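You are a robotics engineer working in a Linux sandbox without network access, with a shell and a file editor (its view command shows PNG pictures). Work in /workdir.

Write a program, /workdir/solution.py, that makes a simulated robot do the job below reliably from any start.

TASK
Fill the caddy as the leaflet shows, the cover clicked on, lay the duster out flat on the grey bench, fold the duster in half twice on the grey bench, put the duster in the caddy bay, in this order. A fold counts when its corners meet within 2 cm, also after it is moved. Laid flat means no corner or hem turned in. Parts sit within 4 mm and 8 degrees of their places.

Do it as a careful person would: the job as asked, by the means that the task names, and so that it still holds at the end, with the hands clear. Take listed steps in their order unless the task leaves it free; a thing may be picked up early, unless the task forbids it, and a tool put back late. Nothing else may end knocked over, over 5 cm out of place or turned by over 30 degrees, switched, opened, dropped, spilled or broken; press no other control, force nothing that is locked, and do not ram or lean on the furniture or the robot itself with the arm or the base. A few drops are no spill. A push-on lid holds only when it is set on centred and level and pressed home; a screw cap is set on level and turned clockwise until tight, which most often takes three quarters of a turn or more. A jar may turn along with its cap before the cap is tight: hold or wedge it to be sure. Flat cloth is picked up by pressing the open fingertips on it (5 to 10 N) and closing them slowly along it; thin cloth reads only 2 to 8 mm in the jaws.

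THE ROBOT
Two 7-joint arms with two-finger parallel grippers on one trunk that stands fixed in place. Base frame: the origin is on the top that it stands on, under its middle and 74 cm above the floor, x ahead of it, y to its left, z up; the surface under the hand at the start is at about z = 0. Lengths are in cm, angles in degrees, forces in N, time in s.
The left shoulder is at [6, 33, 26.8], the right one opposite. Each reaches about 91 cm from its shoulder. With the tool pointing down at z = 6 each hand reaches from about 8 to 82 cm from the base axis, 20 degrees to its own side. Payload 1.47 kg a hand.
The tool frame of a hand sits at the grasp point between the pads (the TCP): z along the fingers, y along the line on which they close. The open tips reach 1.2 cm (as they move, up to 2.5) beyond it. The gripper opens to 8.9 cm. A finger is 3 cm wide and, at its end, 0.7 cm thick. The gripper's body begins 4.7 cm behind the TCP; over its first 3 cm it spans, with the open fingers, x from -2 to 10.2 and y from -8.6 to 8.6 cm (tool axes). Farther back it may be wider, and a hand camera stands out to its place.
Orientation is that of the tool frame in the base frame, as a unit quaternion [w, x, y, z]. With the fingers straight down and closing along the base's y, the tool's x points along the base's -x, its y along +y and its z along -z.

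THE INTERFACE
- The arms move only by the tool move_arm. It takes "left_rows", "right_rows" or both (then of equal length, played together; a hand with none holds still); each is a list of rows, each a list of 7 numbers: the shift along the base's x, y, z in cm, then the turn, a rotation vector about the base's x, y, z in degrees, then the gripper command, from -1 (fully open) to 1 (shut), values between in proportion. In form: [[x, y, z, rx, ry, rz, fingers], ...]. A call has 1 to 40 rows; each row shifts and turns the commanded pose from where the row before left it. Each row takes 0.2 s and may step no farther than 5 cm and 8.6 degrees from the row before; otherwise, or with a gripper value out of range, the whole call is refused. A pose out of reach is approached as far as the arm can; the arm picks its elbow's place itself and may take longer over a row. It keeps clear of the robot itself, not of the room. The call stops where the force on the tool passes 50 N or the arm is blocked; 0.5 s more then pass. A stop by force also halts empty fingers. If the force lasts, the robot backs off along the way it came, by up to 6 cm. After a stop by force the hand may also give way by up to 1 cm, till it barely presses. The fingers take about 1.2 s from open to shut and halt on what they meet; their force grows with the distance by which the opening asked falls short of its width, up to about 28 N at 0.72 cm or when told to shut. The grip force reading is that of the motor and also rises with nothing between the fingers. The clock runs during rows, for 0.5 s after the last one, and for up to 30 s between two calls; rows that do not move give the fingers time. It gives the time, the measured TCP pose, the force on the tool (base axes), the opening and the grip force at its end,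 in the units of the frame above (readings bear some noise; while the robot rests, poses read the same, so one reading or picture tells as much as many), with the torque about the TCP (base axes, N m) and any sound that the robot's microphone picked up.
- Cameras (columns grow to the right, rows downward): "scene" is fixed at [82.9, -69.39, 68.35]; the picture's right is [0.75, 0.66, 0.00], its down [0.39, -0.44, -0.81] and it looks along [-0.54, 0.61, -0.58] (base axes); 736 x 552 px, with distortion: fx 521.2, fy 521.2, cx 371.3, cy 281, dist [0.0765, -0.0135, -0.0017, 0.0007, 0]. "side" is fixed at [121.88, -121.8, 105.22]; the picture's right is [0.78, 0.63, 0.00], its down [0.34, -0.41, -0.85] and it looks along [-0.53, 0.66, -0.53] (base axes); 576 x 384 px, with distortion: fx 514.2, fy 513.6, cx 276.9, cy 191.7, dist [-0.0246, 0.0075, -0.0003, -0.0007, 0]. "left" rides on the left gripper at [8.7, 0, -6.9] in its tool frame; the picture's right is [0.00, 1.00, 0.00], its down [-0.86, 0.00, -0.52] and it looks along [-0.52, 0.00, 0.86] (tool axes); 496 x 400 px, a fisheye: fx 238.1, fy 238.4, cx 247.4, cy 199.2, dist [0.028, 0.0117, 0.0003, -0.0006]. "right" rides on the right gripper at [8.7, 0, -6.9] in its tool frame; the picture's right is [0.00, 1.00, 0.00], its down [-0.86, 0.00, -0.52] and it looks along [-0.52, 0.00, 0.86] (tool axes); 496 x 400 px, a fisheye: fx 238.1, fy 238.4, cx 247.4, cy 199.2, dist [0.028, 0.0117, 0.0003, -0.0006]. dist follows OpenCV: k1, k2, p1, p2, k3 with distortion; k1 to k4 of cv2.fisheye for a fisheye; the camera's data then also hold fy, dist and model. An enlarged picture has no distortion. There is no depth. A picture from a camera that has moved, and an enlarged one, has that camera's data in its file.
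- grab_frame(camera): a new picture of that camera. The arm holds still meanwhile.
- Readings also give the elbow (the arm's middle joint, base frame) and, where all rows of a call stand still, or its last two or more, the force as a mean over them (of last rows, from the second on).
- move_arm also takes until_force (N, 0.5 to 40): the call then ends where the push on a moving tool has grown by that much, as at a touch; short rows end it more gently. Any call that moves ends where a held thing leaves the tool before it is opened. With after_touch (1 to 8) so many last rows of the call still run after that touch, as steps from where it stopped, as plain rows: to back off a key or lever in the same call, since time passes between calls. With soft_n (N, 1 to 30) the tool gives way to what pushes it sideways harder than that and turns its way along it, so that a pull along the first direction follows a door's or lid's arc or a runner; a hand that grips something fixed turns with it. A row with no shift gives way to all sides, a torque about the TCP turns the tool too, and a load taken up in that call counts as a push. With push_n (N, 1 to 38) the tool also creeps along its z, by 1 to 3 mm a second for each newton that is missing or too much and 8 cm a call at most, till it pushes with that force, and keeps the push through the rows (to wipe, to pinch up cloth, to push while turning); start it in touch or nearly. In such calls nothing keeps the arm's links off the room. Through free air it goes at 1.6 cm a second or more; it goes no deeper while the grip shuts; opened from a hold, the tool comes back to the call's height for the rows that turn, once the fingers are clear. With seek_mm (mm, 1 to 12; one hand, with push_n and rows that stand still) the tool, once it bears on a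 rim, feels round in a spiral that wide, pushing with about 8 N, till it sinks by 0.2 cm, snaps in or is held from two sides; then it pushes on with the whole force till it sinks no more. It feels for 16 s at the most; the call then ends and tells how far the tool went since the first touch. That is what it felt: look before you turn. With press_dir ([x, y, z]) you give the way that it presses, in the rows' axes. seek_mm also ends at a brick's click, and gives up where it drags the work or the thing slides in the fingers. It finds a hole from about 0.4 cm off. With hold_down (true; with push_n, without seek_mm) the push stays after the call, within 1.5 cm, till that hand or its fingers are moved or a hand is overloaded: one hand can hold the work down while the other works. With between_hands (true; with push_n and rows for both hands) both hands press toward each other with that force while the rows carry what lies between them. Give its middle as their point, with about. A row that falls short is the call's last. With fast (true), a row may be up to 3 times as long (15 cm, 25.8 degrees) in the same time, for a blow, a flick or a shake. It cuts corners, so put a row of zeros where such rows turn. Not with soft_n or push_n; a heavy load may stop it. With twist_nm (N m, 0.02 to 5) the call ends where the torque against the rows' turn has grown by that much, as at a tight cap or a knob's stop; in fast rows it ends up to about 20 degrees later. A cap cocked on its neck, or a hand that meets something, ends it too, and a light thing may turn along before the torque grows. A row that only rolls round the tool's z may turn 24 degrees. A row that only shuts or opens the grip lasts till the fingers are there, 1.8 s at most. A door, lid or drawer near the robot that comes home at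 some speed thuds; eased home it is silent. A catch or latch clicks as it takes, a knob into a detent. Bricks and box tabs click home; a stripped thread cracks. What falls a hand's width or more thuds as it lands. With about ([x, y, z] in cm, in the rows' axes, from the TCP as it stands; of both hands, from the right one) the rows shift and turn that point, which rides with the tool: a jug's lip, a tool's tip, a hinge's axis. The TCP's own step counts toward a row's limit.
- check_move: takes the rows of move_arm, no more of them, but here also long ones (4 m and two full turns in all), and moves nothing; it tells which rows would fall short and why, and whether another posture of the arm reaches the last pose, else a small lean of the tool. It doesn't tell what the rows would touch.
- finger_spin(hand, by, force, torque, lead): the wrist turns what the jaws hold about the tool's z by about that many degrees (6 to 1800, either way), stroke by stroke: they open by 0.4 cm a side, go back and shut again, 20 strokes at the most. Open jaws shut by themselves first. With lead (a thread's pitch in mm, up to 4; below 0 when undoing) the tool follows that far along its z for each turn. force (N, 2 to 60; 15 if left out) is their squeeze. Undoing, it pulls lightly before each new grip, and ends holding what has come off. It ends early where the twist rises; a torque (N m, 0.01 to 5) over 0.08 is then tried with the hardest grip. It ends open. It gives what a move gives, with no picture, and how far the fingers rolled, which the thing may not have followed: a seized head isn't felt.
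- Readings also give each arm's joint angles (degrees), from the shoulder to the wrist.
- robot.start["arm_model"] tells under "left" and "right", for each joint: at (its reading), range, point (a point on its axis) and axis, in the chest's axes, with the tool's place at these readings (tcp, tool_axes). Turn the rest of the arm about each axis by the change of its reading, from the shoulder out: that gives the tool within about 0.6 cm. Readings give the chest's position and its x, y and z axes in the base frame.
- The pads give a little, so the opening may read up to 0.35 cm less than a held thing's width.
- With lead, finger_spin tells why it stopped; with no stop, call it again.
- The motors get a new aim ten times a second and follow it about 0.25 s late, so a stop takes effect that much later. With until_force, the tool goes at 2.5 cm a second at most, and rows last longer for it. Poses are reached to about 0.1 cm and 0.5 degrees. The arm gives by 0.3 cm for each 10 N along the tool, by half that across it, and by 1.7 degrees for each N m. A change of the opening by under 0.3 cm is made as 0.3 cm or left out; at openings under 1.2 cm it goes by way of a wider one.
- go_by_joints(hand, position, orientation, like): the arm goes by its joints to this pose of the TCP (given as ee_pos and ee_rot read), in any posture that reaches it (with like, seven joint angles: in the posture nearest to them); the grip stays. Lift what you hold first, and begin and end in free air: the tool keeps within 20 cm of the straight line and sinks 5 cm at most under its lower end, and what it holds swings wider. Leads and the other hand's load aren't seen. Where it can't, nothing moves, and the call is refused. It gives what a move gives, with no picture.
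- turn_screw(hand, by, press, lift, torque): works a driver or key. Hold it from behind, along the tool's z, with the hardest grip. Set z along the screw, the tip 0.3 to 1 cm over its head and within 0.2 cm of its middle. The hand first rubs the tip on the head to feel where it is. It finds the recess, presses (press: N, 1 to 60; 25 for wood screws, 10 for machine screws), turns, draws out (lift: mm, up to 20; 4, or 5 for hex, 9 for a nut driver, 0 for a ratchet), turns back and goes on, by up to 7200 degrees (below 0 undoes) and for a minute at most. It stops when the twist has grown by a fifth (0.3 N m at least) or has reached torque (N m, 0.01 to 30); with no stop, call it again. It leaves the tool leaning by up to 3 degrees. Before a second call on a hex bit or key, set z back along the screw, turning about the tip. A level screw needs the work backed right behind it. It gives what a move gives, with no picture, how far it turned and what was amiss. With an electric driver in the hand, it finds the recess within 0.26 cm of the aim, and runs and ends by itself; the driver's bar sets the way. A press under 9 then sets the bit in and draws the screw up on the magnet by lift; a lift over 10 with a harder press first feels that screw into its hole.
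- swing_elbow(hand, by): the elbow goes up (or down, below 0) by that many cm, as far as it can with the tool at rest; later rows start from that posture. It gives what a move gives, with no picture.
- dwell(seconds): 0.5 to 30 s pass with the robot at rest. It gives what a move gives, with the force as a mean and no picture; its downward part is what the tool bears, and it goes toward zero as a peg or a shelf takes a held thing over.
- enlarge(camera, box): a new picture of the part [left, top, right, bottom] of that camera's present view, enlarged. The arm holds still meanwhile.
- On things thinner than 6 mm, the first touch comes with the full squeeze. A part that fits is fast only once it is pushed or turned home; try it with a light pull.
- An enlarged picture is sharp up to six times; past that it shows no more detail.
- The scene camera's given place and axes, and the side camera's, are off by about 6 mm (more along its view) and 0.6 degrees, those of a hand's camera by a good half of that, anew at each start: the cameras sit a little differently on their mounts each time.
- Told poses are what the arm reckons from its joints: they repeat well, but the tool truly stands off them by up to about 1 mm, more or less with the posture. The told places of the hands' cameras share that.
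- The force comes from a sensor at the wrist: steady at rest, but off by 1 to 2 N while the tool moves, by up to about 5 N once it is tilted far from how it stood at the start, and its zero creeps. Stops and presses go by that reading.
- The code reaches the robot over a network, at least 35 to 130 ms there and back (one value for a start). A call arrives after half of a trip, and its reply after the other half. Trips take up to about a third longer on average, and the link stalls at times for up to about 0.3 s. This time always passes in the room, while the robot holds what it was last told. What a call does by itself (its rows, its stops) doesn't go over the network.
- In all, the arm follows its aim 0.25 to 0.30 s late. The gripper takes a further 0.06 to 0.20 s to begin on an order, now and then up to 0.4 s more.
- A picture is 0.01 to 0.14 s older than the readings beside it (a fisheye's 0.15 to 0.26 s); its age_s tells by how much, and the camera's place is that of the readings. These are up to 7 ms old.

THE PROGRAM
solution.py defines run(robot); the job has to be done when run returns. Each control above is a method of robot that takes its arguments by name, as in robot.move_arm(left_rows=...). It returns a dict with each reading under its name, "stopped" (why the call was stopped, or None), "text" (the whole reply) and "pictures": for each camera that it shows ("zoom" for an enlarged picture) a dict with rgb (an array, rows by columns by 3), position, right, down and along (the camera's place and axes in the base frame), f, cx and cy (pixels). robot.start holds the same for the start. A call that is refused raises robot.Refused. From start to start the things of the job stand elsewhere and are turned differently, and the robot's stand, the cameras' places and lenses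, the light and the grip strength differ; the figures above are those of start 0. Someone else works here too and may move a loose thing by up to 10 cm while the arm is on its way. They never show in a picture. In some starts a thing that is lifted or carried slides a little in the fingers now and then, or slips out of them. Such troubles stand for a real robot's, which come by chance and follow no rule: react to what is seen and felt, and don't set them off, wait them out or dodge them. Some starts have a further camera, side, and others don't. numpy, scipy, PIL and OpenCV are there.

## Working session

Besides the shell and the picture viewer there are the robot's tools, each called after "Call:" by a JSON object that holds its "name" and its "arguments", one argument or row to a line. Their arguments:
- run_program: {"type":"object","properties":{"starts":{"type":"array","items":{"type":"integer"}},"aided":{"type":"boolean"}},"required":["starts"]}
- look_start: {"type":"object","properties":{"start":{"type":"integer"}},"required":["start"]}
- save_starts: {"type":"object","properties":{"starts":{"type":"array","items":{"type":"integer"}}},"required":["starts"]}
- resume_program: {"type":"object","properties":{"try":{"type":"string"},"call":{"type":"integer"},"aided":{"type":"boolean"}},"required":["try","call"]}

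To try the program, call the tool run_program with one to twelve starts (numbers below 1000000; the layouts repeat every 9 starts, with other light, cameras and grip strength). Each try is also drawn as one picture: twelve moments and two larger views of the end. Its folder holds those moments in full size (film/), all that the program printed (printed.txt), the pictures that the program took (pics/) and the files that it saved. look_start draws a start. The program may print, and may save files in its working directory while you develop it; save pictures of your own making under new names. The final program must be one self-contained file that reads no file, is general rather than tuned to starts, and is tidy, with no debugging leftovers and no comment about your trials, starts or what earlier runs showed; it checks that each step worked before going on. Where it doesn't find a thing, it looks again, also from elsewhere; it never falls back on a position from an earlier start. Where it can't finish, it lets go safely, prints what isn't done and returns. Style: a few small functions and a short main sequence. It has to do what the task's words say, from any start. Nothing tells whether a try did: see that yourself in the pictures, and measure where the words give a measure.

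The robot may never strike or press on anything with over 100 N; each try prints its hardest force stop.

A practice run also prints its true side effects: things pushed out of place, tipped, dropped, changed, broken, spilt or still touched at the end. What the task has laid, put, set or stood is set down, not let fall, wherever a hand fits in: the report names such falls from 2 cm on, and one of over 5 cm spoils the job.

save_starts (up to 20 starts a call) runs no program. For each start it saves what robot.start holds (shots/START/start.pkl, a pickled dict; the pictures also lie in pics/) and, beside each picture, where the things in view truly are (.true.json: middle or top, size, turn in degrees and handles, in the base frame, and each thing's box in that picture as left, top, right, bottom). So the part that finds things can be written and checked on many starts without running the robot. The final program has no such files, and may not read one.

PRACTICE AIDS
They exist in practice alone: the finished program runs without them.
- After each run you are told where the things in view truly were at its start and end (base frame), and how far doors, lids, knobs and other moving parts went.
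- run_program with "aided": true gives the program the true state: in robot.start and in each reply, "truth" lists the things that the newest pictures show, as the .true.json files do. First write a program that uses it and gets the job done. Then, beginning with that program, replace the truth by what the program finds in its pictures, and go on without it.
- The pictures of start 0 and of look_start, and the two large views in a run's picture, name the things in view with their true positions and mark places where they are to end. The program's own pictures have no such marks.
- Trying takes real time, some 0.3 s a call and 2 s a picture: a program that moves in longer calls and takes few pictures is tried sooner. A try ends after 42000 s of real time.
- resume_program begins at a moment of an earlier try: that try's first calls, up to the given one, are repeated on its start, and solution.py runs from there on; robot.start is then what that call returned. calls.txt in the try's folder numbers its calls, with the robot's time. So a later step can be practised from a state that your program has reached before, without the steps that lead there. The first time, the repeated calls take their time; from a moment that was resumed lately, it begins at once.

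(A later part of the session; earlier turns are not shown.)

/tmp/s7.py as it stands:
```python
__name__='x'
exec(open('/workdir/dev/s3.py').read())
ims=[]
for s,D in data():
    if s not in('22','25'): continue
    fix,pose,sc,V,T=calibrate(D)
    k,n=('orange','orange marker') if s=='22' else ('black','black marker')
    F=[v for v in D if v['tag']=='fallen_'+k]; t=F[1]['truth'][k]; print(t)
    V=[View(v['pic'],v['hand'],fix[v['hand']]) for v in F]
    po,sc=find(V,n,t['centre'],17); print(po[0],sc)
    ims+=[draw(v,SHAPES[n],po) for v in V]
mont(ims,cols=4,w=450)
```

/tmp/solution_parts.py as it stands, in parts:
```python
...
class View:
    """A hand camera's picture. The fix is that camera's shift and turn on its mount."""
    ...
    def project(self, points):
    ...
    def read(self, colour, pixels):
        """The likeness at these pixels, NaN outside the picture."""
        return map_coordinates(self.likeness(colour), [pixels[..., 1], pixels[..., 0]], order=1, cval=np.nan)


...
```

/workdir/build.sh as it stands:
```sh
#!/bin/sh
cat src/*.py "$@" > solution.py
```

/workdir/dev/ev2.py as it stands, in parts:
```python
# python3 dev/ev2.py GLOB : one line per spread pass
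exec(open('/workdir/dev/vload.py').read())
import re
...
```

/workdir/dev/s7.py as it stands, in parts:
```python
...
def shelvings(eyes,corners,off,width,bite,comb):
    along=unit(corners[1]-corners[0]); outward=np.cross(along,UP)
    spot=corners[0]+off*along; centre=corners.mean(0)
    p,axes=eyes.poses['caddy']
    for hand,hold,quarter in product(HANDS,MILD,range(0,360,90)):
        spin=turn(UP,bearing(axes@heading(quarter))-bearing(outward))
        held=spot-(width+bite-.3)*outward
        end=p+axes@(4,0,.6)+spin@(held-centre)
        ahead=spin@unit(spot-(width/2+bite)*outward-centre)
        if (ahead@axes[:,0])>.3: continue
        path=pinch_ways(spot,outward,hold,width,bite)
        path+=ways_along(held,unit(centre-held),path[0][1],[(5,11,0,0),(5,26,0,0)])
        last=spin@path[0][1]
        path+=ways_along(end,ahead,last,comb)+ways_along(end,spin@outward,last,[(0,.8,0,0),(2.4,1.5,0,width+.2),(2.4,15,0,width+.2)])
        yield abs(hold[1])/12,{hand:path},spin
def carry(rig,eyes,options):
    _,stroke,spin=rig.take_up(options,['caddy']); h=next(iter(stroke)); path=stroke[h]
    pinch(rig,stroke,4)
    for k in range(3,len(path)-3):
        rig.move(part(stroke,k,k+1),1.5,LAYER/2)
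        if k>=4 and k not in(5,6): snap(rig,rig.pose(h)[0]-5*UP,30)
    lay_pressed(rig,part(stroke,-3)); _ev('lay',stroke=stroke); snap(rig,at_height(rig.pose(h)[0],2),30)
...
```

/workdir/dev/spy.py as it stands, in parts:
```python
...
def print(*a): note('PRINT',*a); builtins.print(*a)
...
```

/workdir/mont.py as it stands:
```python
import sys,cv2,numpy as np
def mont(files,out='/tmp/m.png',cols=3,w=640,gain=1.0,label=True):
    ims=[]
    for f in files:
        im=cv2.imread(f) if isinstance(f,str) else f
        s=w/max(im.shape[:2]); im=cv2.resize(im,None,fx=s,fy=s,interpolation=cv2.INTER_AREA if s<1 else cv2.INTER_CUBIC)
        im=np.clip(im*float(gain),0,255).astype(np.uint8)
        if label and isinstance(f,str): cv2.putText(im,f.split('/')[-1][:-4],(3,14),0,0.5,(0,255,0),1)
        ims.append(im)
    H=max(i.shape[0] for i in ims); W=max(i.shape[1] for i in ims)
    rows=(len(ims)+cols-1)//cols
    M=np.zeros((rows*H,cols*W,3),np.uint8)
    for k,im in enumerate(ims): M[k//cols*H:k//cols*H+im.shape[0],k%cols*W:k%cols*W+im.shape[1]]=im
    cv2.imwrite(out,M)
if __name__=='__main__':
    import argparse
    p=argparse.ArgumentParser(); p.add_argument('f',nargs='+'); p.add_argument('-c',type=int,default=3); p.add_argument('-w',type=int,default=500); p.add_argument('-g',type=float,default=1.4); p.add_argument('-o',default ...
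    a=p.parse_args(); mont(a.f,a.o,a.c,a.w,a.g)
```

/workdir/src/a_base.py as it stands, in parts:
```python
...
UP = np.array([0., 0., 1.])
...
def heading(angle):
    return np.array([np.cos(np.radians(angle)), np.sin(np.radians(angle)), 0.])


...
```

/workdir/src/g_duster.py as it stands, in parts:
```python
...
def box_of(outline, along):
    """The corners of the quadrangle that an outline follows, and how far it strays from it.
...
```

View /tmp/m.png

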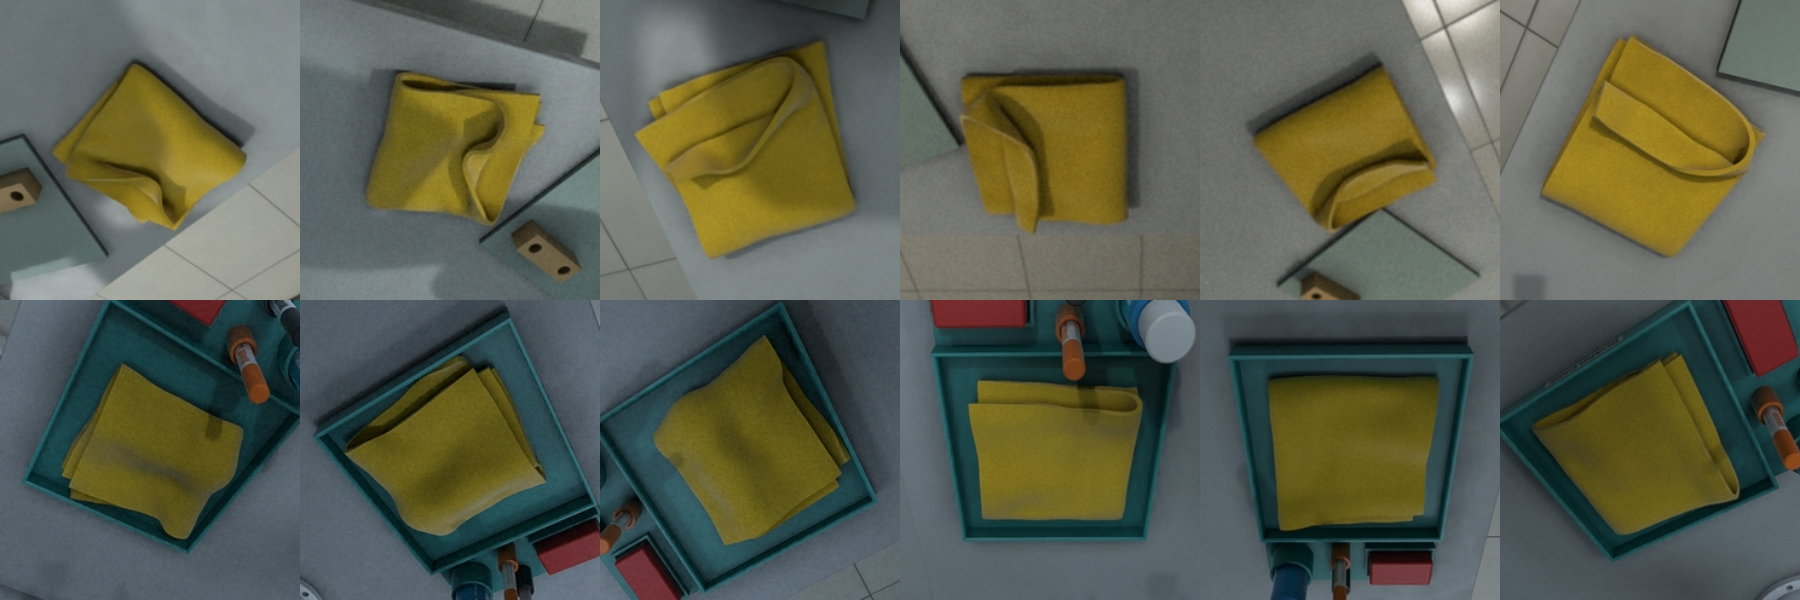

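```bash
cd /workdir && python3 mont.py $(ls runs/051_start82/pics/*zoom*.png | tail -n +4 | head -8) -w 400 -c 4
```

```text
(no output)
```

View /tmp/m.png

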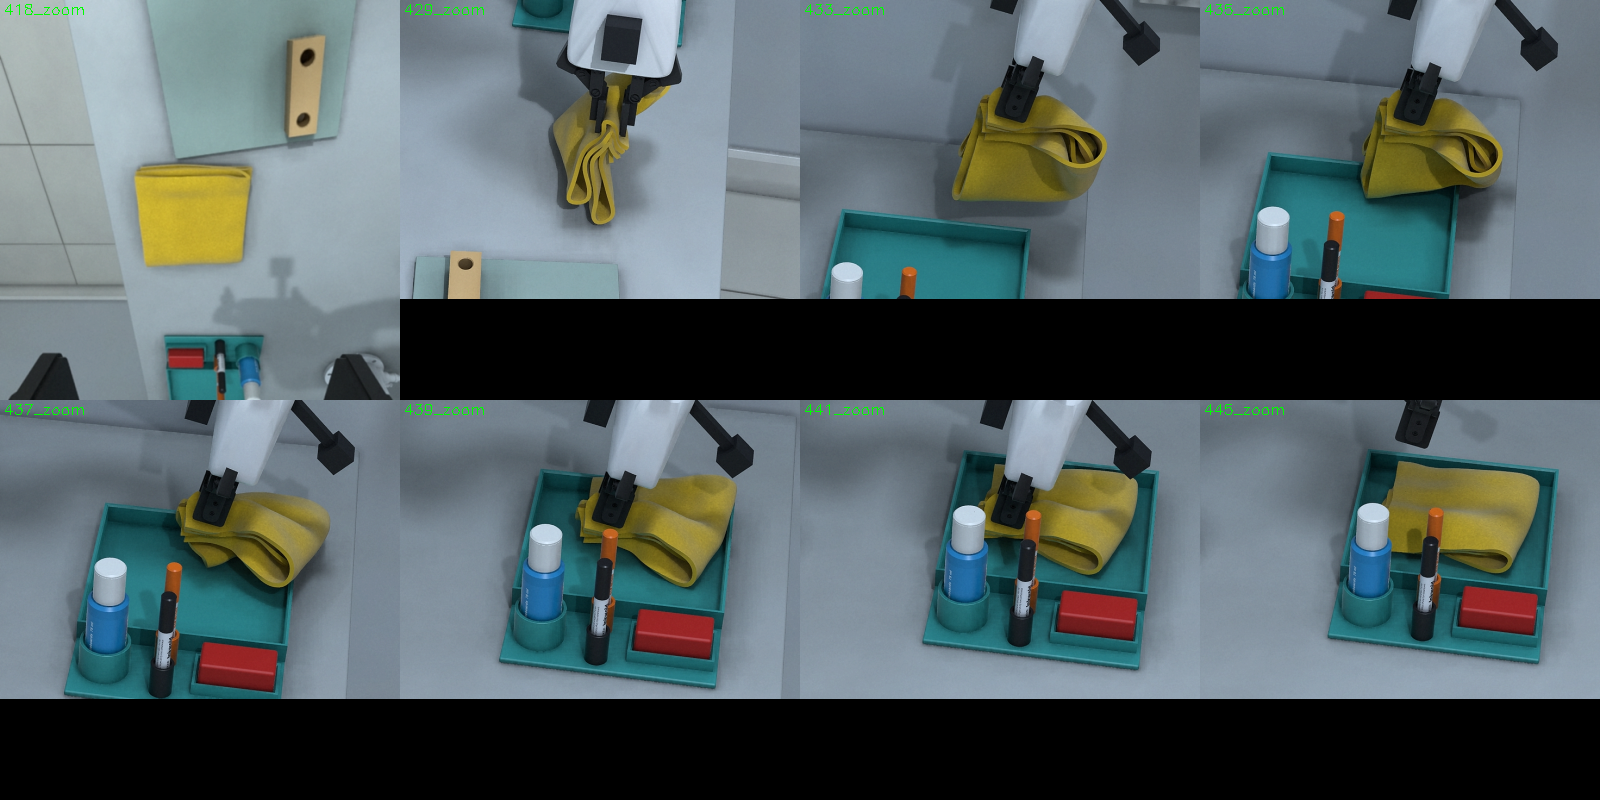

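```bash
cd /workdir && cat > /tmp/x.py <<'E'
FROM='/workdir/runs/050_start82/views.pkl'; DUSTER=(40.,-3,0)
def script(rig,eyes):
    corners=np.array([[48.4,-12.3,0],[48.6,2.0,0],[33.8,2.7,0],[33.5,-12.0,0]])
    carry(rig,eyes,shelvings(eyes,np.roll(corners,2,0),7.3,6.5,2,[(-14,26,0,0),(-14,9.5,20,0),(-7.5,6.3,20,0),(-3,4.6,10,0),(0,3.4,0,0)]))
E
sed -i 's/if k>=4 and k not in(5,6)/if k>=3 and k not in(5,6)/' dev/s7.py
./build.sh dev/spy.py dev/cspy.py dev/s7.py /tmp/x.py
cat > dev/sn.sh <<'E'
#!/bin/bash
cd /workdir; d=$(ls -d runs/* | tail -1); grep -vE "fit|find" $d/log.txt | cut -c1-150; python3 mont.py $(ls $d/pics/*zoom*.png | tail -n ${1:-8}) -w ${2:-330} -c ${3:-8}
E
chmod +x dev/sn.sh; sed -i 's/^    H=max(i.shape\[0\] for i in ims)/    cols=min(cols,len(ims)); H=max(i.shape[0] for i in ims)/' mont.py
```

```text
(no output)
```

Call:
{"name": "resume_program", "arguments": {
  "try": "050_start82",
  "call": 352,
  "aided": true
}}

```text
start 82: the program ran to its end; ended at 784 s after 29 calls; force stops 0; side effects: none; picture: runs/052_start82/film.png
truly, at the start (base frame, cm): pump bottle middle [30.6, -30.1, 6.6], turned 98.0 degrees; slim black marker middle [28.9, -18.2, 6.9], turned 98.0 degrees; slim orange marker middle [29.7, -23.7, 6.9], turned 98.0 degrees; red eraser middle [39.3, -19.8, 2.5], turned 98.0 degrees; pump cover middle [40.6, -29.8, 2.6], turned 98.0 degrees; duster middle [27.4, 2.8, 2.0], its own corners [[36.1, 7.5, 0.3], [35.7, -2.5, 0.4], [17.6, -3.1, 0.3], [26.1, 14.9, 0.6]], 29% lying open; grey bench top [12.6, -2.0, 0.0], turned -90.0 degrees; caddy bay top [37.6, 39.0, 0.6], turned 90.0 degrees; small parts board middle [34.8, -24.5, 1.9], turned 98.0 degrees; cleaning caddy middle [37.6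, 35.0, 2.0], turned 90.0 degrees
truly, at the end (base frame, cm): pump bottle middle [30.8, 25.0, 6.3], turned 130.0 degrees; slim black marker middle [36.4, 22.7, 6.2], turned 110.0 degrees; slim orange marker middle [36.4, 27.1, 6.2], turned 107.0 degrees; red eraser middle [43.2, 25.1, 2.2], turned 0.0 degrees; pump cover middle [30.8, 25.0, 10.8], turned 102.0 degrees; duster middle [37.6, 41.2, 2.4], its own corners [[43.5, 48.3, 2.2], [43.6, 47.3, 2.4], [44.9, 46.6, 2.1], [45.1, 46.6, 1.5]], 24% lying open; grey bench top [12.6, -2.0, 0.0], turned -90.0 degrees; caddy bay top [37.6, 39.0, 0.6], turned 90.0 degrees; cleaning caddy middle [37.6, 35.0, 2.0], turned 90.0 degrees; board eraser middle [68.0, 64.6, 25.9], turned 0.0 degrees
```

```bash
cd /workdir; dev/sn.sh 7 330 4
```

```text
[733 #3] chose 1.00 ['left'] room [2.47]
[746 #9]   move_arm {'until_force': 3} l [38.91 -5.17  3.68] F[0.  0.2 2.3] w6.48 stopped in row 10 (left hand): the force on the tool changed
[749 #10]   move_arm {'push_n': 10, 'press_dir': [0, 0, -1]} l [41.81 -5.53  4.06] F[-2.2 -0.1  9.9] w1.8 
[755 #12] SNAP open 0.18 top 5.7 [[49.2,-11.3,0.3],[49.5,-10.3,1.8],[49.1,-11.4,1.5],[48.5,-11.8,1.0]] d [0.1 0.7 0.9 1.  1.2 1.8]
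[757 #14] SNAP open 0.13 top 13.8 [[38.8,-11.6,0.8],[40.5,-11.8,4.7],[40.2,-12.7,4.1],[39.3,-13.0,3.5]] d [0.9 0.9 1.5 1.7 1.7 1.8]
[772 #19] SNAP open 0.13 top 12.6 [[44.6,57.5,0.3],[44.8,57.9,4.5],[45.9,57.6,4.1],[46.1,57.0,2.8]] d [0.4 0.6 1.1 1.3 1.6 1.6]
[773 #21] SNAP open 0.16 top 9.5 [[44.3,54.5,0.6],[44.3,52.5,1.9],[45.5,52.0,1.7],[45.8,52.1,0.9]] d [0.3 1.3 1.6 2.  2.8 2.8]
[775 #23] SNAP open 0.20 top 7.9 [[43.9,51.5,4.1],[44.4,49.3,4.8],[45.5,48.4,3.9],[45.6,48.9,3.5]] d [0.5 1.3 1.4 2.3 3.1 3.5]
[776 #25] SNAP open 0.19 top 6.6 [[43.4,48.3,2.3],[43.5,47.3,2.5],[44.8,46.6,2.1],[45.0,46.6,1.4]] d [0.2 1.  1.5 1.7 2.2 2.3]
[776 #26]   move_arm {'until_force': 3} l [38.09 39.93  6.12] F[-0.5  0.3  1.3] w1.39 stopped in row 3 (left hand): the force on the tool changed 
[778 #27]   move_arm {'push_n': 4, 'press_dir': [0, 0, -1]} l [37.82 37.3   4.67] F[-0.3  0.3  1.7] w6.72 
[784 #29] SNAP open 0.24 top 5.4 [[43.5,48.3,2.2],[43.6,47.3,2.4],[44.9,46.6,2.1],[45.1,46.6,1.5]] d [0.2 1.  1.5 1.7 2.2 2.3]
```

View /tmp/m.png

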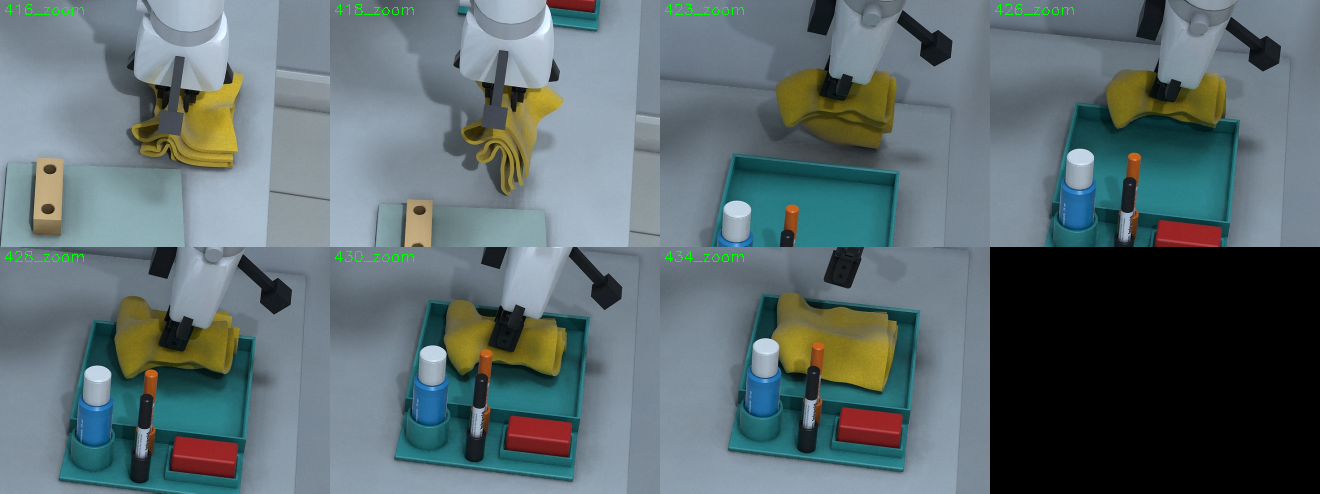

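```bash
cd /workdir && for d in runs/050_*; do echo -n "${d: -2}: "; sed -n '/SHELVE/,$p' $d/log.txt | awk '/push_n.: 10/{a=$0; sub(/.* w/,"",a); split(a,x," "); p=x[1]; n=1; next} /until_force/&&n{a=$0; sub(/.*\] w/,"",a); split(a,x," "); q=x[1]; n=0} /SEE/{a=$0; sub(/\]$/,"",a); m=split(a,y," "); printf "%s>%s d%s | ",p,q,y[m]}'; echo; done
```

```text
81: 1.56> d1.7 | 1.59>1.44 d1.7 | 1.59>1.44 d1.7 | 
82: 1.92>1.44 d3.2 | 2.33>2.23 d3.2 | 2.28>2.21 d3.6 | 
83: 1.83>1.6 d1.7 | 1.92>1.88 d1.8 | 1.96>1.81 d1.4 | 
84: 1.91>1.84 d2.9 | 1.84>1.37 d2.8 | 1.8>1.69 d2.7 | 
85: 1.68>1.6 d3. | 1.75>1.68 d1.6 | 1.73>1.65 d4.1 | 
86: 1.68>1.55 d2.1 | 1.75>1.68 d2.2 | 2.15>2.08 d1.3 | 
87: 1.8>1.72 d1. | 2.48>2.44 d1.3 | 2.4>2.24 d1.8 | 
88: 1.87>1.67 d3.9 | 1.73>1.6 d1.9 | 1.9>1.87 d1.7 | 
89: 1.75>1.52 d2.3 | 1.88>1.68 d1.9 | 1.82>1.72 d1.7 | 
90: 1.77>1.56 d0.7 | 2.28>2.19 d0.8 | 1.95>1.8 d1.8 | 
91: 1.76>1.56 d1.6 | 
92: 1.84>1.77 d1.4 | 2.28>2.24 d1.5 | 2.28>2.24 d1.5 | 
```

```bash
cd /workdir && cat > /tmp/x.py <<'E'
FROM='/workdir/runs/050_start82/views.pkl'; DUSTER=(40.,-3,0)
def script(rig,eyes):
    corners=np.array([[48.4,-12.3,0],[48.6,2.0,0],[33.8,2.7,0],[33.5,-12.0,0]])
    carry(rig,eyes,shelvings(eyes,np.roll(corners,2,0),7.3,8.5,1.3,[(-13,26,0,0),(-13,9.5,0,0),(-7.5,6.3,0,0),(-3,4.6,0,0),(0,3.4,0,0)]))
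E
sed -i 's/end=p+axes@(4,0,.6)+spin@(held-centre)/end=p+axes@(4,0,.6)+spin@(held-centre+1.5*outward)/' dev/s7.py
./build.sh dev/spy.py dev/cspy.py dev/s7.py /tmp/x.py
```

```text
(no output)
```

Call:
{"name": "resume_program", "arguments": {
  "try": "050_start82",
  "call": 352,
  "aided": true
}}

```text
start 82: the program ran to its end; ended at 785 s after 28 calls; force stops 0; side effects: none; picture: runs/053_start82/film.png
truly, at the start (base frame, cm): pump bottle middle [30.6, -30.1, 6.6], turned 98.0 degrees; slim black marker middle [28.9, -18.2, 6.9], turned 98.0 degrees; slim orange marker middle [29.7, -23.7, 6.9], turned 98.0 degrees; red eraser middle [39.3, -19.8, 2.5], turned 98.0 degrees; pump cover middle [40.6, -29.8, 2.6], turned 98.0 degrees; duster middle [27.4, 2.8, 2.0], its own corners [[36.1, 7.5, 0.3], [35.7, -2.5, 0.4], [17.6, -3.1, 0.3], [26.1, 14.9, 0.6]], 29% lying open; grey bench top [12.6, -2.0, 0.0], turned -90.0 degrees; caddy bay top [37.6, 39.0, 0.6], turned 90.0 degrees; small parts board middle [34.8, -24.5, 1.9], turned 98.0 degrees; cleaning caddy middle [37.6, 35.0, 2.0], turned 90.0 degrees
truly, at the end (base frame, cm): pump bottle middle [30.8, 25.0, 6.3], turned 130.0 degrees; slim black marker middle [36.4, 22.7, 6.2], turned 110.0 degrees; slim orange marker middle [36.4, 27.1, 6.2], turned 107.0 degrees; red eraser middle [43.2, 25.1, 2.2], turned 0.0 degrees; pump cover middle [30.8, 25.0, 10.8], turned 102.0 degrees; duster middle [37.5, 40.2, 2.5], its own corners [[43.1, 47.9, 1.2], [42.8, 47.3, 2.4], [43.8, 46.8, 2.1], [44.1, 46.5, 1.6]], 23% lying open; grey bench top [12.6, -2.0, 0.0], turned -90.0 degrees; caddy bay top [37.6, 39.0, 0.6], turned 90.0 degrees; cleaning caddy middle [37.6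, 35.0, 2.0], turned 90.0 degrees; board eraser middle [68.0, 64.6, 25.9], turned 0.0 degrees
```

```bash
cd /workdir; dev/sn.sh 7 330 4
```

```text
[733 #3] chose 0.00 ['left'] room [0.87]
[745 #9]   move_arm {'until_force': 3} l [39.26 -4.81  2.93] F[-0.7  0.6  2.5] w8.47 stopped in row 9 (left hand): the force on the tool changed 
[748 #10]   move_arm {'push_n': 10, 'press_dir': [0, 0, -1]} l [43.09 -5.09  3.77] F[-3.3 -0.6 10.7] w2.04 
[755 #12] SNAP open 0.15 top 6.8 [[49.7,-10.8,0.3],[50.4,-9.7,1.6],[49.7,-10.8,1.5],[49.1,-11.3,0.9]] d [0.  0.8 0.8 1.3 1.3 2.1]
[757 #14] SNAP open 0.13 top 14.9 [[39.5,-10.7,2.5],[42.9,-10.7,5.9],[41.1,-11.5,4.8],[40.3,-11.7,4.3]] d [0.8 1.3 1.8 2.  2.8 3.4]
[771 #18] SNAP open 0.13 top 14.0 [[44.0,53.7,1.2],[44.1,56.8,4.8],[44.9,55.6,4.0],[45.1,55.1,3.5]] d [0.5 1.4 1.8 2.  2.1 3.1]
[773 #20] SNAP open 0.13 top 10.8 [[43.9,52.2,0.3],[43.6,51.9,1.9],[44.5,51.6,1.5],[44.7,51.3,1.0]] d [0.4 0.4 0.8 0.9 1.2 1.3]
[774 #22] SNAP open 0.14 top 9.0 [[43.7,48.3,1.9],[43.8,48.4,2.7],[44.5,47.6,2.1],[44.7,47.2,1.5]] d [0.1 0.4 1.1 1.1 1.5 1.5]
[776 #24] SNAP open 0.16 top 8.0 [[43.0,47.1,1.2],[42.9,46.7,2.3],[43.8,46.0,2.1],[44.1,45.7,1.5]] d [0.4 0.4 1.1 1.4 1.6 1.8]
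[776 #25]   move_arm {'until_force': 3} l [37.54 39.73  4.92] F[0.6 0.3 1.2] w1.87 stopped in row 6 (left hand): the force on the tool changed 
[777 #26]   move_arm {'push_n': 4, 'press_dir': [0, 0, -1]} l [37.53 36.4   3.38] F[0.5 1.2 2.4] w8.64 
[785 #28] SNAP open 0.23 top 5.5 [[43.1,47.9,1.2],[42.8,47.3,2.4],[43.8,46.8,2.1],[44.1,46.5,1.6]] d [0.4 0.7 1.1 1.3 1.5 1.7]
```

View /tmp/m.png

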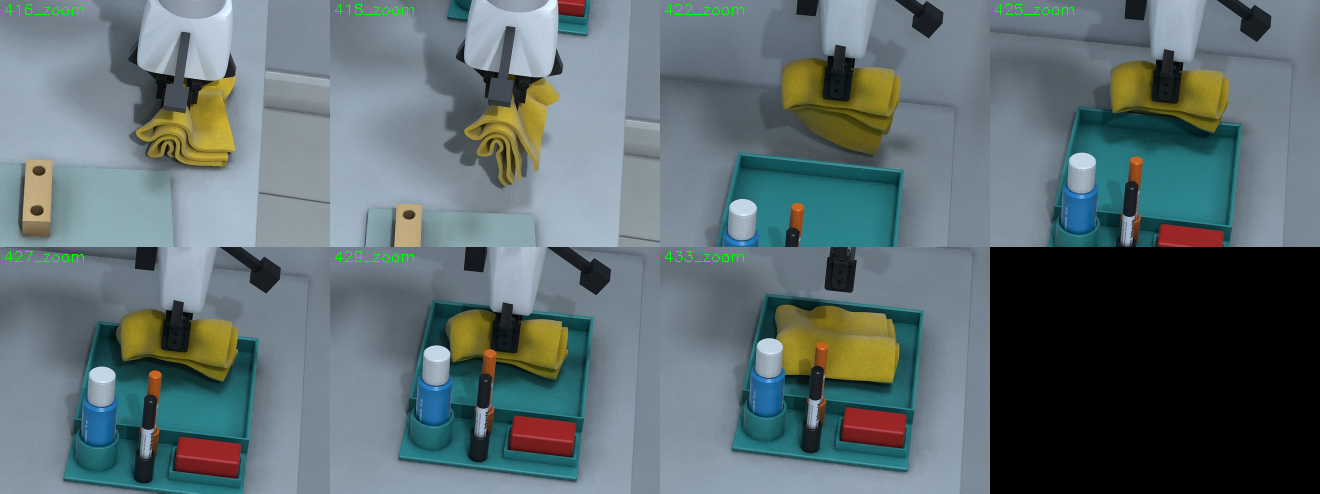

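```bash
cd /workdir && cat > /tmp/x.py <<'E'
FROM='/workdir/runs/050_start82/views.pkl'; DUSTER=(40.,-3,0)
def script(rig,eyes):
    corners=np.array([[48.4,-12.3,0],[48.6,2.0,0],[33.8,2.7,0],[33.5,-12.0,0]])
    carry(rig,eyes,shelvings(eyes,corners,4.2,8.5,1.3,[(-13,26,0,0),(-13,11,0,0),(-7.5,7,0,0),(-2,5.2,0,0),(.8,4.4,0,0),(0,3,0,0)]))
E
sed -i 's/ahead=spin@unit(spot-(width\/2+bite)\*outward-centre)/ahead=spin@unit(outward+(off-7.3)*along\/12)/' dev/s7.py
./build.sh dev/spy.py dev/cspy.py dev/s7.py /tmp/x.py
```

```text
(no output)
```

Call:
{"name": "resume_program", "arguments": {
  "try": "050_start82",
  "call": 352,
  "aided": true
}}

```text
start 82: the program ran to its end; ended at 786 s after 30 calls; force stops 0; side effects: none; picture: runs/054_start82/film.png
truly, at the start (base frame, cm): pump bottle middle [30.6, -30.1, 6.6], turned 98.0 degrees; slim black marker middle [28.9, -18.2, 6.9], turned 98.0 degrees; slim orange marker middle [29.7, -23.7, 6.9], turned 98.0 degrees; red eraser middle [39.3, -19.8, 2.5], turned 98.0 degrees; pump cover middle [40.6, -29.8, 2.6], turned 98.0 degrees; duster middle [27.4, 2.8, 2.0], its own corners [[36.1, 7.5, 0.3], [35.7, -2.5, 0.4], [17.6, -3.1, 0.3], [26.1, 14.9, 0.6]], 29% lying open; grey bench top [12.6, -2.0, 0.0], turned -90.0 degrees; caddy bay top [37.6, 39.0, 0.6], turned 90.0 degrees; small parts board middle [34.8, -24.5, 1.9], turned 98.0 degrees; cleaning caddy middle [37.6, 35.0, 2.0], turned 90.0 degrees
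truly, at the end (base frame, cm): pump bottle middle [30.8, 25.0, 6.3], turned 130.0 degrees; slim black marker middle [36.4, 22.7, 6.2], turned 110.0 degrees; slim orange marker middle [36.4, 27.1, 6.2], turned 107.0 degrees; red eraser middle [43.2, 25.1, 2.2], turned 0.0 degrees; pump cover middle [30.8, 25.0, 10.8], turned 102.0 degrees; duster middle [37.7, 39.6, 2.0], its own corners [[30.4, 46.3, 1.1], [30.0, 45.5, 2.5], [30.6, 45.9, 2.1], [31.2, 46.3, 1.6]], 25% lying open; grey bench top [12.6, -2.0, 0.0], turned -90.0 degrees; caddy bay top [37.6, 39.0, 0.6], turned 90.0 degrees; cleaning caddy middle [37.6, 35.0, 2.0], turned 90.0 degrees; board eraser middle [68.0, 64.6, 25.9], turned 0.0 degrees
```

```bash
cd /workdir && dev/sn.sh 8 330 4
```

```text
[733 #3] chose 1.00 ['left'] room [0.73]
[748 #9]   move_arm {'until_force': 3} l [42.86 -7.76  3.12] F[0.5 0.3 1.3] w8.47 stopped in row 9 (left hand): the force on the tool changed 
[750 #10]   move_arm {'push_n': 10, 'press_dir': [0, 0, -1]} l [39.41 -7.57  3.91] F[3.5 0.5 9.7] w2.11 
[757 #12] SNAP open 0.16 top 6.4 [[40.7,-11.4,0.3],[41.0,-10.8,2.0],[40.7,-11.3,1.7],[40.2,-11.7,1.5]] d [0.1 0.6 0.6 0.6 0.7 1.2]
[759 #14] SNAP open 0.14 top 14.7 [[43.7,-7.7,7.9],[44.4,-6.9,10.3],[44.2,-7.4,10.1],[43.7,-7.8,9.9]] d [0.1 0.5 0.6 0.6 1.1 1.1]
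[772 #18] SNAP open 0.13 top 15.5 [[49.0,42.9,8.4],[48.1,42.0,11.0],[48.4,42.5,10.8],[49.0,42.9,10.4]] d [0.  0.6 0.7 0.7 1.3 1.3]
[773 #20] SNAP open 0.14 top 11.4 [[43.6,44.4,4.4],[42.7,43.5,6.9],[43.1,44.0,6.7],[43.7,44.4,6.3]] d [0.1 0.6 0.6 0.7 1.3 1.3]
[775 #22] SNAP open 0.16 top 9.6 [[38.4,45.7,2.6],[37.5,44.9,5.2],[37.9,45.4,4.9],[38.5,45.7,4.5]] d [0.1 0.6 0.6 0.7 1.2 1.3]
[776 #24] SNAP open 0.16 top 8.8 [[35.6,46.5,1.8],[34.7,45.7,4.3],[35.1,46.1,4.1],[35.7,46.5,3.7]] d [0.1 0.6 0.6 0.7 1.2 1.3]
[777 #26] SNAP open 0.17 top 7.4 [[36.2,46.5,0.9],[35.5,45.5,2.9],[35.9,45.9,2.7],[36.4,46.3,2.3]] d [0.3 0.6 0.6 0.7 1.2 1.2]
[777 #27]   move_arm {'until_force': 3} l [38.27 41.73  5.15] F[0.1 0.  1.4] w1.8 stopped in row 4 (left hand): the force on the tool changed 
[778 #28]   move_arm {'push_n': 4, 'press_dir': [0, 0, -1]} l [34.81 42.01  3.45] F[0.8 0.4 1.8] w8.59 
[786 #30] SNAP open 0.25 top 4.1 [[30.4,46.3,1.1],[30.0,45.5,2.5],[30.6,45.9,2.1],[31.2,46.3,1.6]] d [0.4 0.7 0.7 0.8 0.9 1.4]
```

View /tmp/m.png

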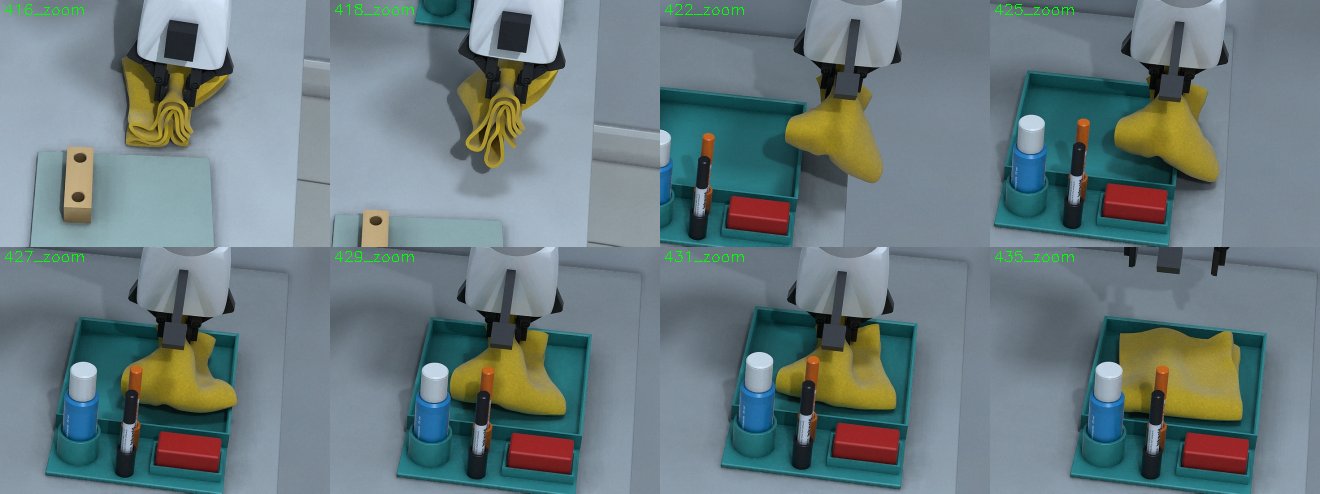

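```bash
cd /workdir
cat > dev/ev5.py <<'E'
# measured box against the truth at each look
import sys,glob,pickle,numpy as np
exec(''.join(open(f).read() for f in sorted(glob.glob('/workdir/src/[a-g]*.py'))))
np.set_printoptions(precision=1,suppress=True,linewidth=200)
rows=[]
for d in sorted(sum((glob.glob('runs/'+g) for g in sys.argv[2:]),[])):
    E=pickle.load(open(d+'/events.pkl','rb')); k=0
    for i,e in enumerate(E):
        if e['kind']=='pinch': k=e['layers']
        if e['kind']!='see' or not e['truth']: continue
        c=np.array(e['truth']['own_corners']); o=e['truth']['lies_open']
        b,stray=box_of(e['outline'],heading(0)); s=np.linalg.norm(b-np.roll(b,1,0),axis=1); D=np.sort(np.linalg.norm(c[:,None,:2]-c[:,:2],axis=2)[np.triu_indices(4,1)])
        kind='flat' if o>.85 else 'one' if k==1 and .4<o<.6 and D[1]<5 else 'two' if k==2 else 'bay' if k==4 else ''
        miss=np.linalg.norm(b[:,None,:2]-c[:,:2],axis=2).min(0)
        if kind==sys.argv[1]: rows.append((o,'%s #%d open %.2f top %.1f stray %.1f sides %s true %s miss %s'%(d[5:],e['n'],o,e['truth']['top_z'],stray,np.sort(s),D[:4] if kind=='flat' else D[:2] if kind=='one' else D[-1:],np.sort(miss)[-2:])))
for r in sorted(rows) if sys.argv[1]=='flat' else rows: print(r[1])
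E
python3 dev/ev5.py flat '050_*'; python3 dev/ev5.py one '050_*'; python3 dev/ev5.py two '050_*'
```

```text
050_start92 #263 open 0.87 top 2.7 stray 1.5 sides [25.9 26.1 28.6 30.1] true [22.9 24.3 27.  29.7] miss [2.8 4.8]
050_start83 #244 open 0.93 top 2.3 stray 2.3 sides [23.8 30.  30.1 30.4] true [23.  28.6 29.6 29.7] miss [0.7 1.1]
050_start84 #282 open 0.98 top 2.1 stray 3.6 sides [29.5 29.7 29.9 30. ] true [24.  28.3 29.6 29.6] miss [0.5 6.3]
050_start85 #322 open 0.99 top 0.9 stray 0.4 sides [29.4 29.4 29.7 29.9] true [29.  29.5 29.6 29.8] miss [0.3 0.4]
050_start89 #321 open 0.99 top 0.9 stray 0.5 sides [29.2 29.3 29.6 29.7] true [28.8 29.2 29.7 29.7] miss [0.4 0.5]
050_start81 #326 open 1.00 top 0.8 stray 0.5 sides [29.4 29.6 29.6 29.8] true [29.  29.3 29.5 29.7] miss [0.4 0.5]
050_start82 #284 open 1.00 top 0.9 stray 0.4 sides [29.4 29.5 29.8 30. ] true [29.4 29.5 29.6 29.8] miss [0.3 0.4]
050_start83 #284 open 1.00 top 0.8 stray 0.4 sides [29.6 29.8 29.8 29.9] true [29.1 29.7 29.7 29.8] miss [0.5 0.5]
050_start83 #304 open 1.00 top 0.8 stray 0.5 sides [29.6 29.6 30.  30.1] true [29.1 29.7 29.7 29.8] miss [0.4 0.5]
050_start84 #322 open 1.00 top 0.7 stray 0.5 sides [29.6 29.6 29.9 29.9] true [29.6 29.7 29.7 29.8] miss [0.2 0.5]
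050_start86 #279 open 1.00 top 0.7 stray 0.5 sides [29.5 29.6 29.7 29.7] true [29.5 29.5 29.6 29.7] miss [0.4 0.4]
050_start87 #323 open 1.00 top 0.6 stray 0.5 sides [29.  29.1 29.7 29.7] true [29.2 29.5 29.5 29.8] miss [0.3 0.7]
050_start88 #288 open 1.00 top 0.8 stray 0.4 sides [29.3 29.5 29.7 30. ] true [29.  29.5 29.7 29.9] miss [0.4 0.6]
050_start90 #282 open 1.00 top 0.8 stray 0.5 sides [29.4 29.7 29.8 29.8] true [29.1 29.5 29.7 29.8] miss [0.3 0.6]
050_start91 #614 open 1.00 top 0.8 stray 0.4 sides [29.6 29.6 29.7 29.8] true [29.2 29.6 29.7 29.9] miss [0.3 0.4]
050_start92 #306 open 1.00 top 0.6 stray 0.5 sides [29.4 29.6 29.7 29.8] true [29.2 29.6 29.7 29.8] miss [0.4 0.4]
050_start81 #370 open 0.52 top 2.1 stray 0.9 sides [14.5 15.1 29.7 30.4] true [1.  1.5] miss [1.  1.2]
050_start82 #330 open 0.51 top 2.8 stray 0.6 sides [14.7 14.8 29.8 30.2] true [0.7 1.6] miss [0.8 1.8]
050_start83 #345 open 0.51 top 3.2 stray 0.7 sides [14.6 14.9 30.1 30.3] true [2.9 3.2] miss [2.7 3.3]
050_start84 #365 open 0.51 top 3.2 stray 0.8 sides [14.4 14.8 29.9 30.4] true [1.9 2.6] miss [2.1 2.6]
050_start85 #361 open 0.52 top 2.3 stray 1.0 sides [14.7 14.9 29.8 29.9] true [0.5 1.2] miss [0.4 1.3]
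050_start86 #324 open 0.52 top 2.4 stray 0.4 sides [14.8 14.9 29.8 29.8] true [0.7 1.1] miss [0.7 1.2]
050_start87 #363 open 0.51 top 3.0 stray 0.7 sides [13.8 14.7 29.7 30.1] true [0.4 1.7] miss [1.1 1.5]
050_start88 #335 open 0.53 top 3.1 stray 1.0 sides [14.6 15.1 29.9 30.5] true [1.1 1.8] miss [1. 2.]
050_start89 #366 open 0.52 top 2.6 stray 0.8 sides [14.5 14.8 29.8 30.1] true [1.4 1.7] miss [1.4 1.9]
050_start90 #328 open 0.53 top 2.9 stray 0.5 sides [14.9 14.9 30.  30.2] true [1.  1.8] miss [0.8 1.8]
050_start91 #654 open 0.51 top 3.0 stray 0.8 sides [14.2 14.9 29.7 30.6] true [1.2 2. ] miss [1.2 2. ]
050_start92 #350 open 0.53 top 2.5 stray 0.7 sides [14.9 15.  30.  30.1] true [1.2 1.4] miss [0.8 1.6]
050_start81 #398 open 0.28 top 3.9 stray 0.9 sides [15.1 15.1 15.1 16. ] true [1.7] miss [1.5 1.8]
050_start82 #352 open 0.25 top 3.3 stray 0.8 sides [14.4 14.7 14.7 15.1] true [0.9] miss [0.7 0.9]
050_start83 #373 open 0.27 top 3.2 stray 0.5 sides [14.7 14.9 15.  15.2] true [3.1] miss [1.1 3. ]
050_start84 #393 open 0.26 top 6.6 stray 0.9 sides [14.4 14.5 14.5 15.1] true [5.4] miss [2.9 5.9]
050_start85 #391 open 0.27 top 3.6 stray 1.0 sides [14.7 14.9 15.  16. ] true [1.4] miss [1.3 1.9]
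050_start86 #352 open 0.27 top 3.9 stray 0.9 sides [14.5 14.6 14.8 15.8] true [1.2] miss [1.1 1.4]
050_start87 #392 open 0.26 top 3.4 stray 0.9 sides [14.5 14.5 14.6 14.7] true [0.8] miss [0.7 1.1]
050_start88 #363 open 0.27 top 5.1 stray 0.8 sides [14.6 14.7 14.8 14.8] true [5.6] miss [0.8 5.6]
050_start89 #386 open 0.26 top 4.0 stray 0.6 sides [14.6 14.6 14.8 15.1] true [1.4] miss [0.9 1.3]
050_start90 #356 open 0.27 top 3.9 stray 0.6 sides [13.7 14.8 14.9 14.9] true [1.] miss [0.8 0.9]
050_start91 #680 open 0.26 top 4.1 stray 0.9 sides [14.3 14.7 14.8 14.8] true [1.3] miss [0.9 1. ]
050_start92 #378 open 0.27 top 4.0 stray 0.6 sides [14.3 14.6 14.9 15.1] true [1.3] miss [1.2 1.3]
```

```bash
cd /workdir && cat src/c_sight.py | sed -n 1,75p; cat dev/vload.py
```

```text
# ---------------------------------------------------------------- pictures

# Hue, its spread and the least strength of each colour, after balancing on the grey bench.
COLOURS = {'red': (0, 11, .33), 'orange': (20, 8.5, .35), 'wood': (33, 7, .18), 'yellow': (46, 9, .3),
           'green': (148, 26, .04), 'teal': (179, 13, .23), 'blue': (203, 12, .27)}


class View:
    """A hand camera's picture. The fix is that camera's shift and turn on its mount."""

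    def __init__(self, picture, hand, fix):
        self.picture, self.hand, self.fix = picture, hand, fix
        self.origin = np.array(picture['position'])
        self.axes = np.array([picture['right'], picture['down'], picture['along']])
        rgb = cv2.GaussianBlur(picture['rgb'].astype(np.float32), (0, 0), .8) + 4
        grey = rgb[(rgb.min(2) > .7 * rgb.max(2)) & (rgb.max(2) > 40)]
        if len(grey):
            rgb /= np.median(grey / grey.mean(1, keepdims=True), axis=0)
        self.rgb, self.maps = rgb, {}

    def local(self, points):
        return ((points - self.origin) @ self.axes.T - self.fix[:3]) @ turn(self.fix[3:], 1)

    def project(self, points):
        ray, picture = self.local(points), self.picture
        scale = 1 / np.maximum(ray[..., 2], 1e-3)
        if picture.get('model') == 'fisheye':
            aside = np.hypot(ray[..., 0], ray[..., 1]) + 1e-9
            angle = np.arctan2(aside, ray[..., 2])
            scale = angle * np.polyval([*picture['dist'][::-1], 1], angle ** 2) / aside
        focus = picture['f'], picture.get('fy', picture['f'])
        return ray[..., :2] * scale[..., None] * focus + (picture['cx'], picture['cy'])

    def likeness(self, colour):
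        """A picture that is higher by about 1 where it has this colour."""
        if colour not in self.maps:
            red, green, blue = np.moveaxis(self.rgb, 2, 0)
            if colour == 'white':
                self.maps[colour] = 3.5 * np.log(self.rgb.min(2)) - np.clip(11 * np.log(green / red), 0, 1)
            elif colour == 'dark':
                self.maps[colour] = np.clip(1.6 * np.log(np.median(green) / self.rgb.max(2)) - .8, 0, 1)
            elif colour == 'felt':
                self.maps[colour] = -2.2 * np.log(self.rgb.max(2)) - 2 * self.likeness('red')
            else:
                hue, spread, strength = COLOURS[colour]
                tint = (red - (green + blue) / 2 + .866j * (green - blue)) / self.rgb.max(2) / np.exp(1j * np.radians(hue))
                self.maps[colour] = (np.clip(tint.real / strength - .5, 0, 1)
                                     * np.clip(2.5 - 2 * np.abs(np.angle(tint, deg=True)) / spread, 0, 1))
        return self.maps[colour]

    def read(self, colour, pixels):
        """The likeness at these pixels, NaN outside the picture."""
        return map_coordinates(self.likeness(colour), [pixels[..., 1], pixels[..., 0]], order=1, cval=np.nan)


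class Piece:
    """A convex solid of one colour, in the frame of the thing that it belongs to."""

    def __init__(self, colour, points):
        self.colour, self.points, self.hull = colour, np.array(points), ConvexHull(points)
        self.middle = self.points.mean(0)

    def outline(self, eye):
        """Evenly spaced points on the outline that the eye sees, and its outward normals."""
        front = self.hull.equations @ [*eye, 1] > 0
        facet, corner = np.nonzero(front[:, None] & ~front[self.hull.neighbors])
        start, end = (self.points[self.hull.simplices[facet, corner - k]] for k in (1, 2))
        normals = np.cross(end - start, start - eye)
        lengths = np.linalg.norm(normals, axis=1) / np.linalg.norm(start - eye, axis=1)
        normals = unit(normals * np.sign((normals * (start - self.middle)).sum(1, keepdims=True)))
        marks = np.r_[0, np.cumsum(lengths)]
        count = int(12 * np.sqrt(marks[-1]))
        share, edge = np.modf(np.interp((np.arange(count) + .5) * marks[-1] / count, marks, np.arange(len(marks))))
        edge = edge.astype(int)
import pickle,glob,sys,time
sys.path.insert(0,'/workdir')
from mont import mont
for f in sorted(glob.glob('/workdir/src/*.py')): exec(open(f).read())
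np.set_printoptions(precision=2,suppress=True,linewidth=200)
def data():
    for f in sorted(glob.glob('/workdir/runs/036*/views.pkl')): yield f.split('/')[-2][-2:],pickle.load(open(f,'rb'))
```

```bash
cd /workdir && cat > /tmp/cr.py <<'E'
exec(open('/workdir/dev/vload.py').read())
def creases(V,corners,z,inset=2.3,s1=1,s2=3.5):
    a=np.linspace(0,1,1)
    e1,e2=corners[1]-corners[0],corners[3]-corners[0]; n1,n2=np.linalg.norm(e1),np.linalg.norm(e2)
    s=np.arange(0,n1,.1)[:,None,None]/n1; t=np.arange(0,n2,.1)[None,:,None]/n2
    G=(1-s)*(1-t)*corners[0]+s*(1-t)*corners[1]+s*t*corners[2]+(1-s)*t*corners[3]+z*UP
    P=V.project(G); L=map_coordinates(np.log(V.rgb[...,:2].sum(2)),[P[...,1],P[...,0]],order=1,mode='nearest')
    d=gaussian_filter(L,s2)-gaussian_filter(L,s1); k=int(inset*10)
    return L,d,np.percentile(d[k:-k,k:-k],99.5)
ims=[]
for d in sorted(glob.glob('/workdir/runs/050_*')):
    D=pickle.load(open(d+'/views.pkl','rb')); seen=set()
    for i,v in enumerate(D):
        if 'outline' not in v: continue
        t=[t for t in v['truth'] if t['name']=='duster'][0]; o=t['lies_open']; c=np.array(t['own_corners']); DD=np.sort(np.linalg.norm(c[:,None,:2]-c[:,:2],axis=2)[np.triu_indices(4,1)])
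        kind='one' if .45<o<.58 and DD[1]<5 else 'two' if DD[-1]<7 else None
        if not kind or kind in seen or kind!=sys.argv[1]: continue
        seen.add(kind); b,_=box_of(v['outline'],heading(0))
        if kind=='one' and np.linalg.norm(b[1]-b[0])<20: b=np.roll(b,1,0)
        R=[creases(View(w['pic'],w['hand'],w['fix']),b,.9 if kind=='one' else 2.2) for w in D[i-2:i+1]]
        print(d[-2:],kind,'true',DD[1] if kind=='one' else DD[-1],np.array([r[2] for r in R])*100)
        im=np.hstack([np.clip(128+(r[0]-np.median(r[0]))*200,0,255)[:290,:140] for r in R]).astype(np.uint8); im=cv2.cvtColor(im,cv2.COLOR_GRAY2BGR); cv2.putText(im,d[-2:],(5,15),0,.5,(0,255,0)); ims.append(im)
mont(ims,cols=4,w=400)
E
python3 /tmp/cr.py two; cp /tmp/m.png /tmp/m2.png; python3 /tmp/cr.py one; python3 -c "
import cv2,numpy as np
a,b=cv2.imread('/tmp/m.png'),cv2.imread('/tmp/m2.png'); cv2.imwrite('/tmp/m.png',np.vstack([a,b]))"
```

```text
81 two true 1.6643316977093279 [2.07 1.38 1.87]
82 two true 0.9219544457292892 [2.01 1.96 1.84]
83 two true 3.1240998703626612 [1.82 1.39 1.95]
84 two true 5.420332093147065 [24.48 23.15 19.16]
85 two true 1.3928388277184127 [1.23 1.37 1.37]
86 two true 1.2206555615733719 [1.51 1.42 1.46]
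87 two true 0.7810249675906611 [1.66 2.1  2.15]
88 two true 5.600892785976178 [23.86 22.69 22.62]
89 two true 1.442220510185592 [1.9  1.57 1.88]
90 two true 1.0440306508910553 [1.51 1.32 1.82]
91 two true 1.34536240470737 [1.54 1.38 1.13]
92 two true 1.2806248474865702 [2.08 2.15 2.19]
81 one true 1.5264337522473788 [2.06 1.82 1.54]
82 one true 1.6278820596099681 [16.57  1.78  3.76]
83 one true 3.244996147917587 [ 2.53  2.92 22.6 ]
84 one true 2.555386467836123 [15.98  2.9   2.95]
85 one true 1.2165525060596438 [1.44 1.28 1.18]
86 one true 1.1180339887498951 [2.5  1.28 1.86]
87 one true 1.6999999999999986 [4.69 4.17 2.41]
88 one true 1.8000000000000007 [12.83  1.53  3.85]
89 one true 1.7117242768623713 [5.77 1.81 5.21]
90 one true 1.8027756377319955 [9.68 2.3  4.3 ]
91 one true 1.9849433241279189 [1.73 4.08 4.15]
92 one true 1.4142135623730936 [ 2.17  4.3  16.56]
```

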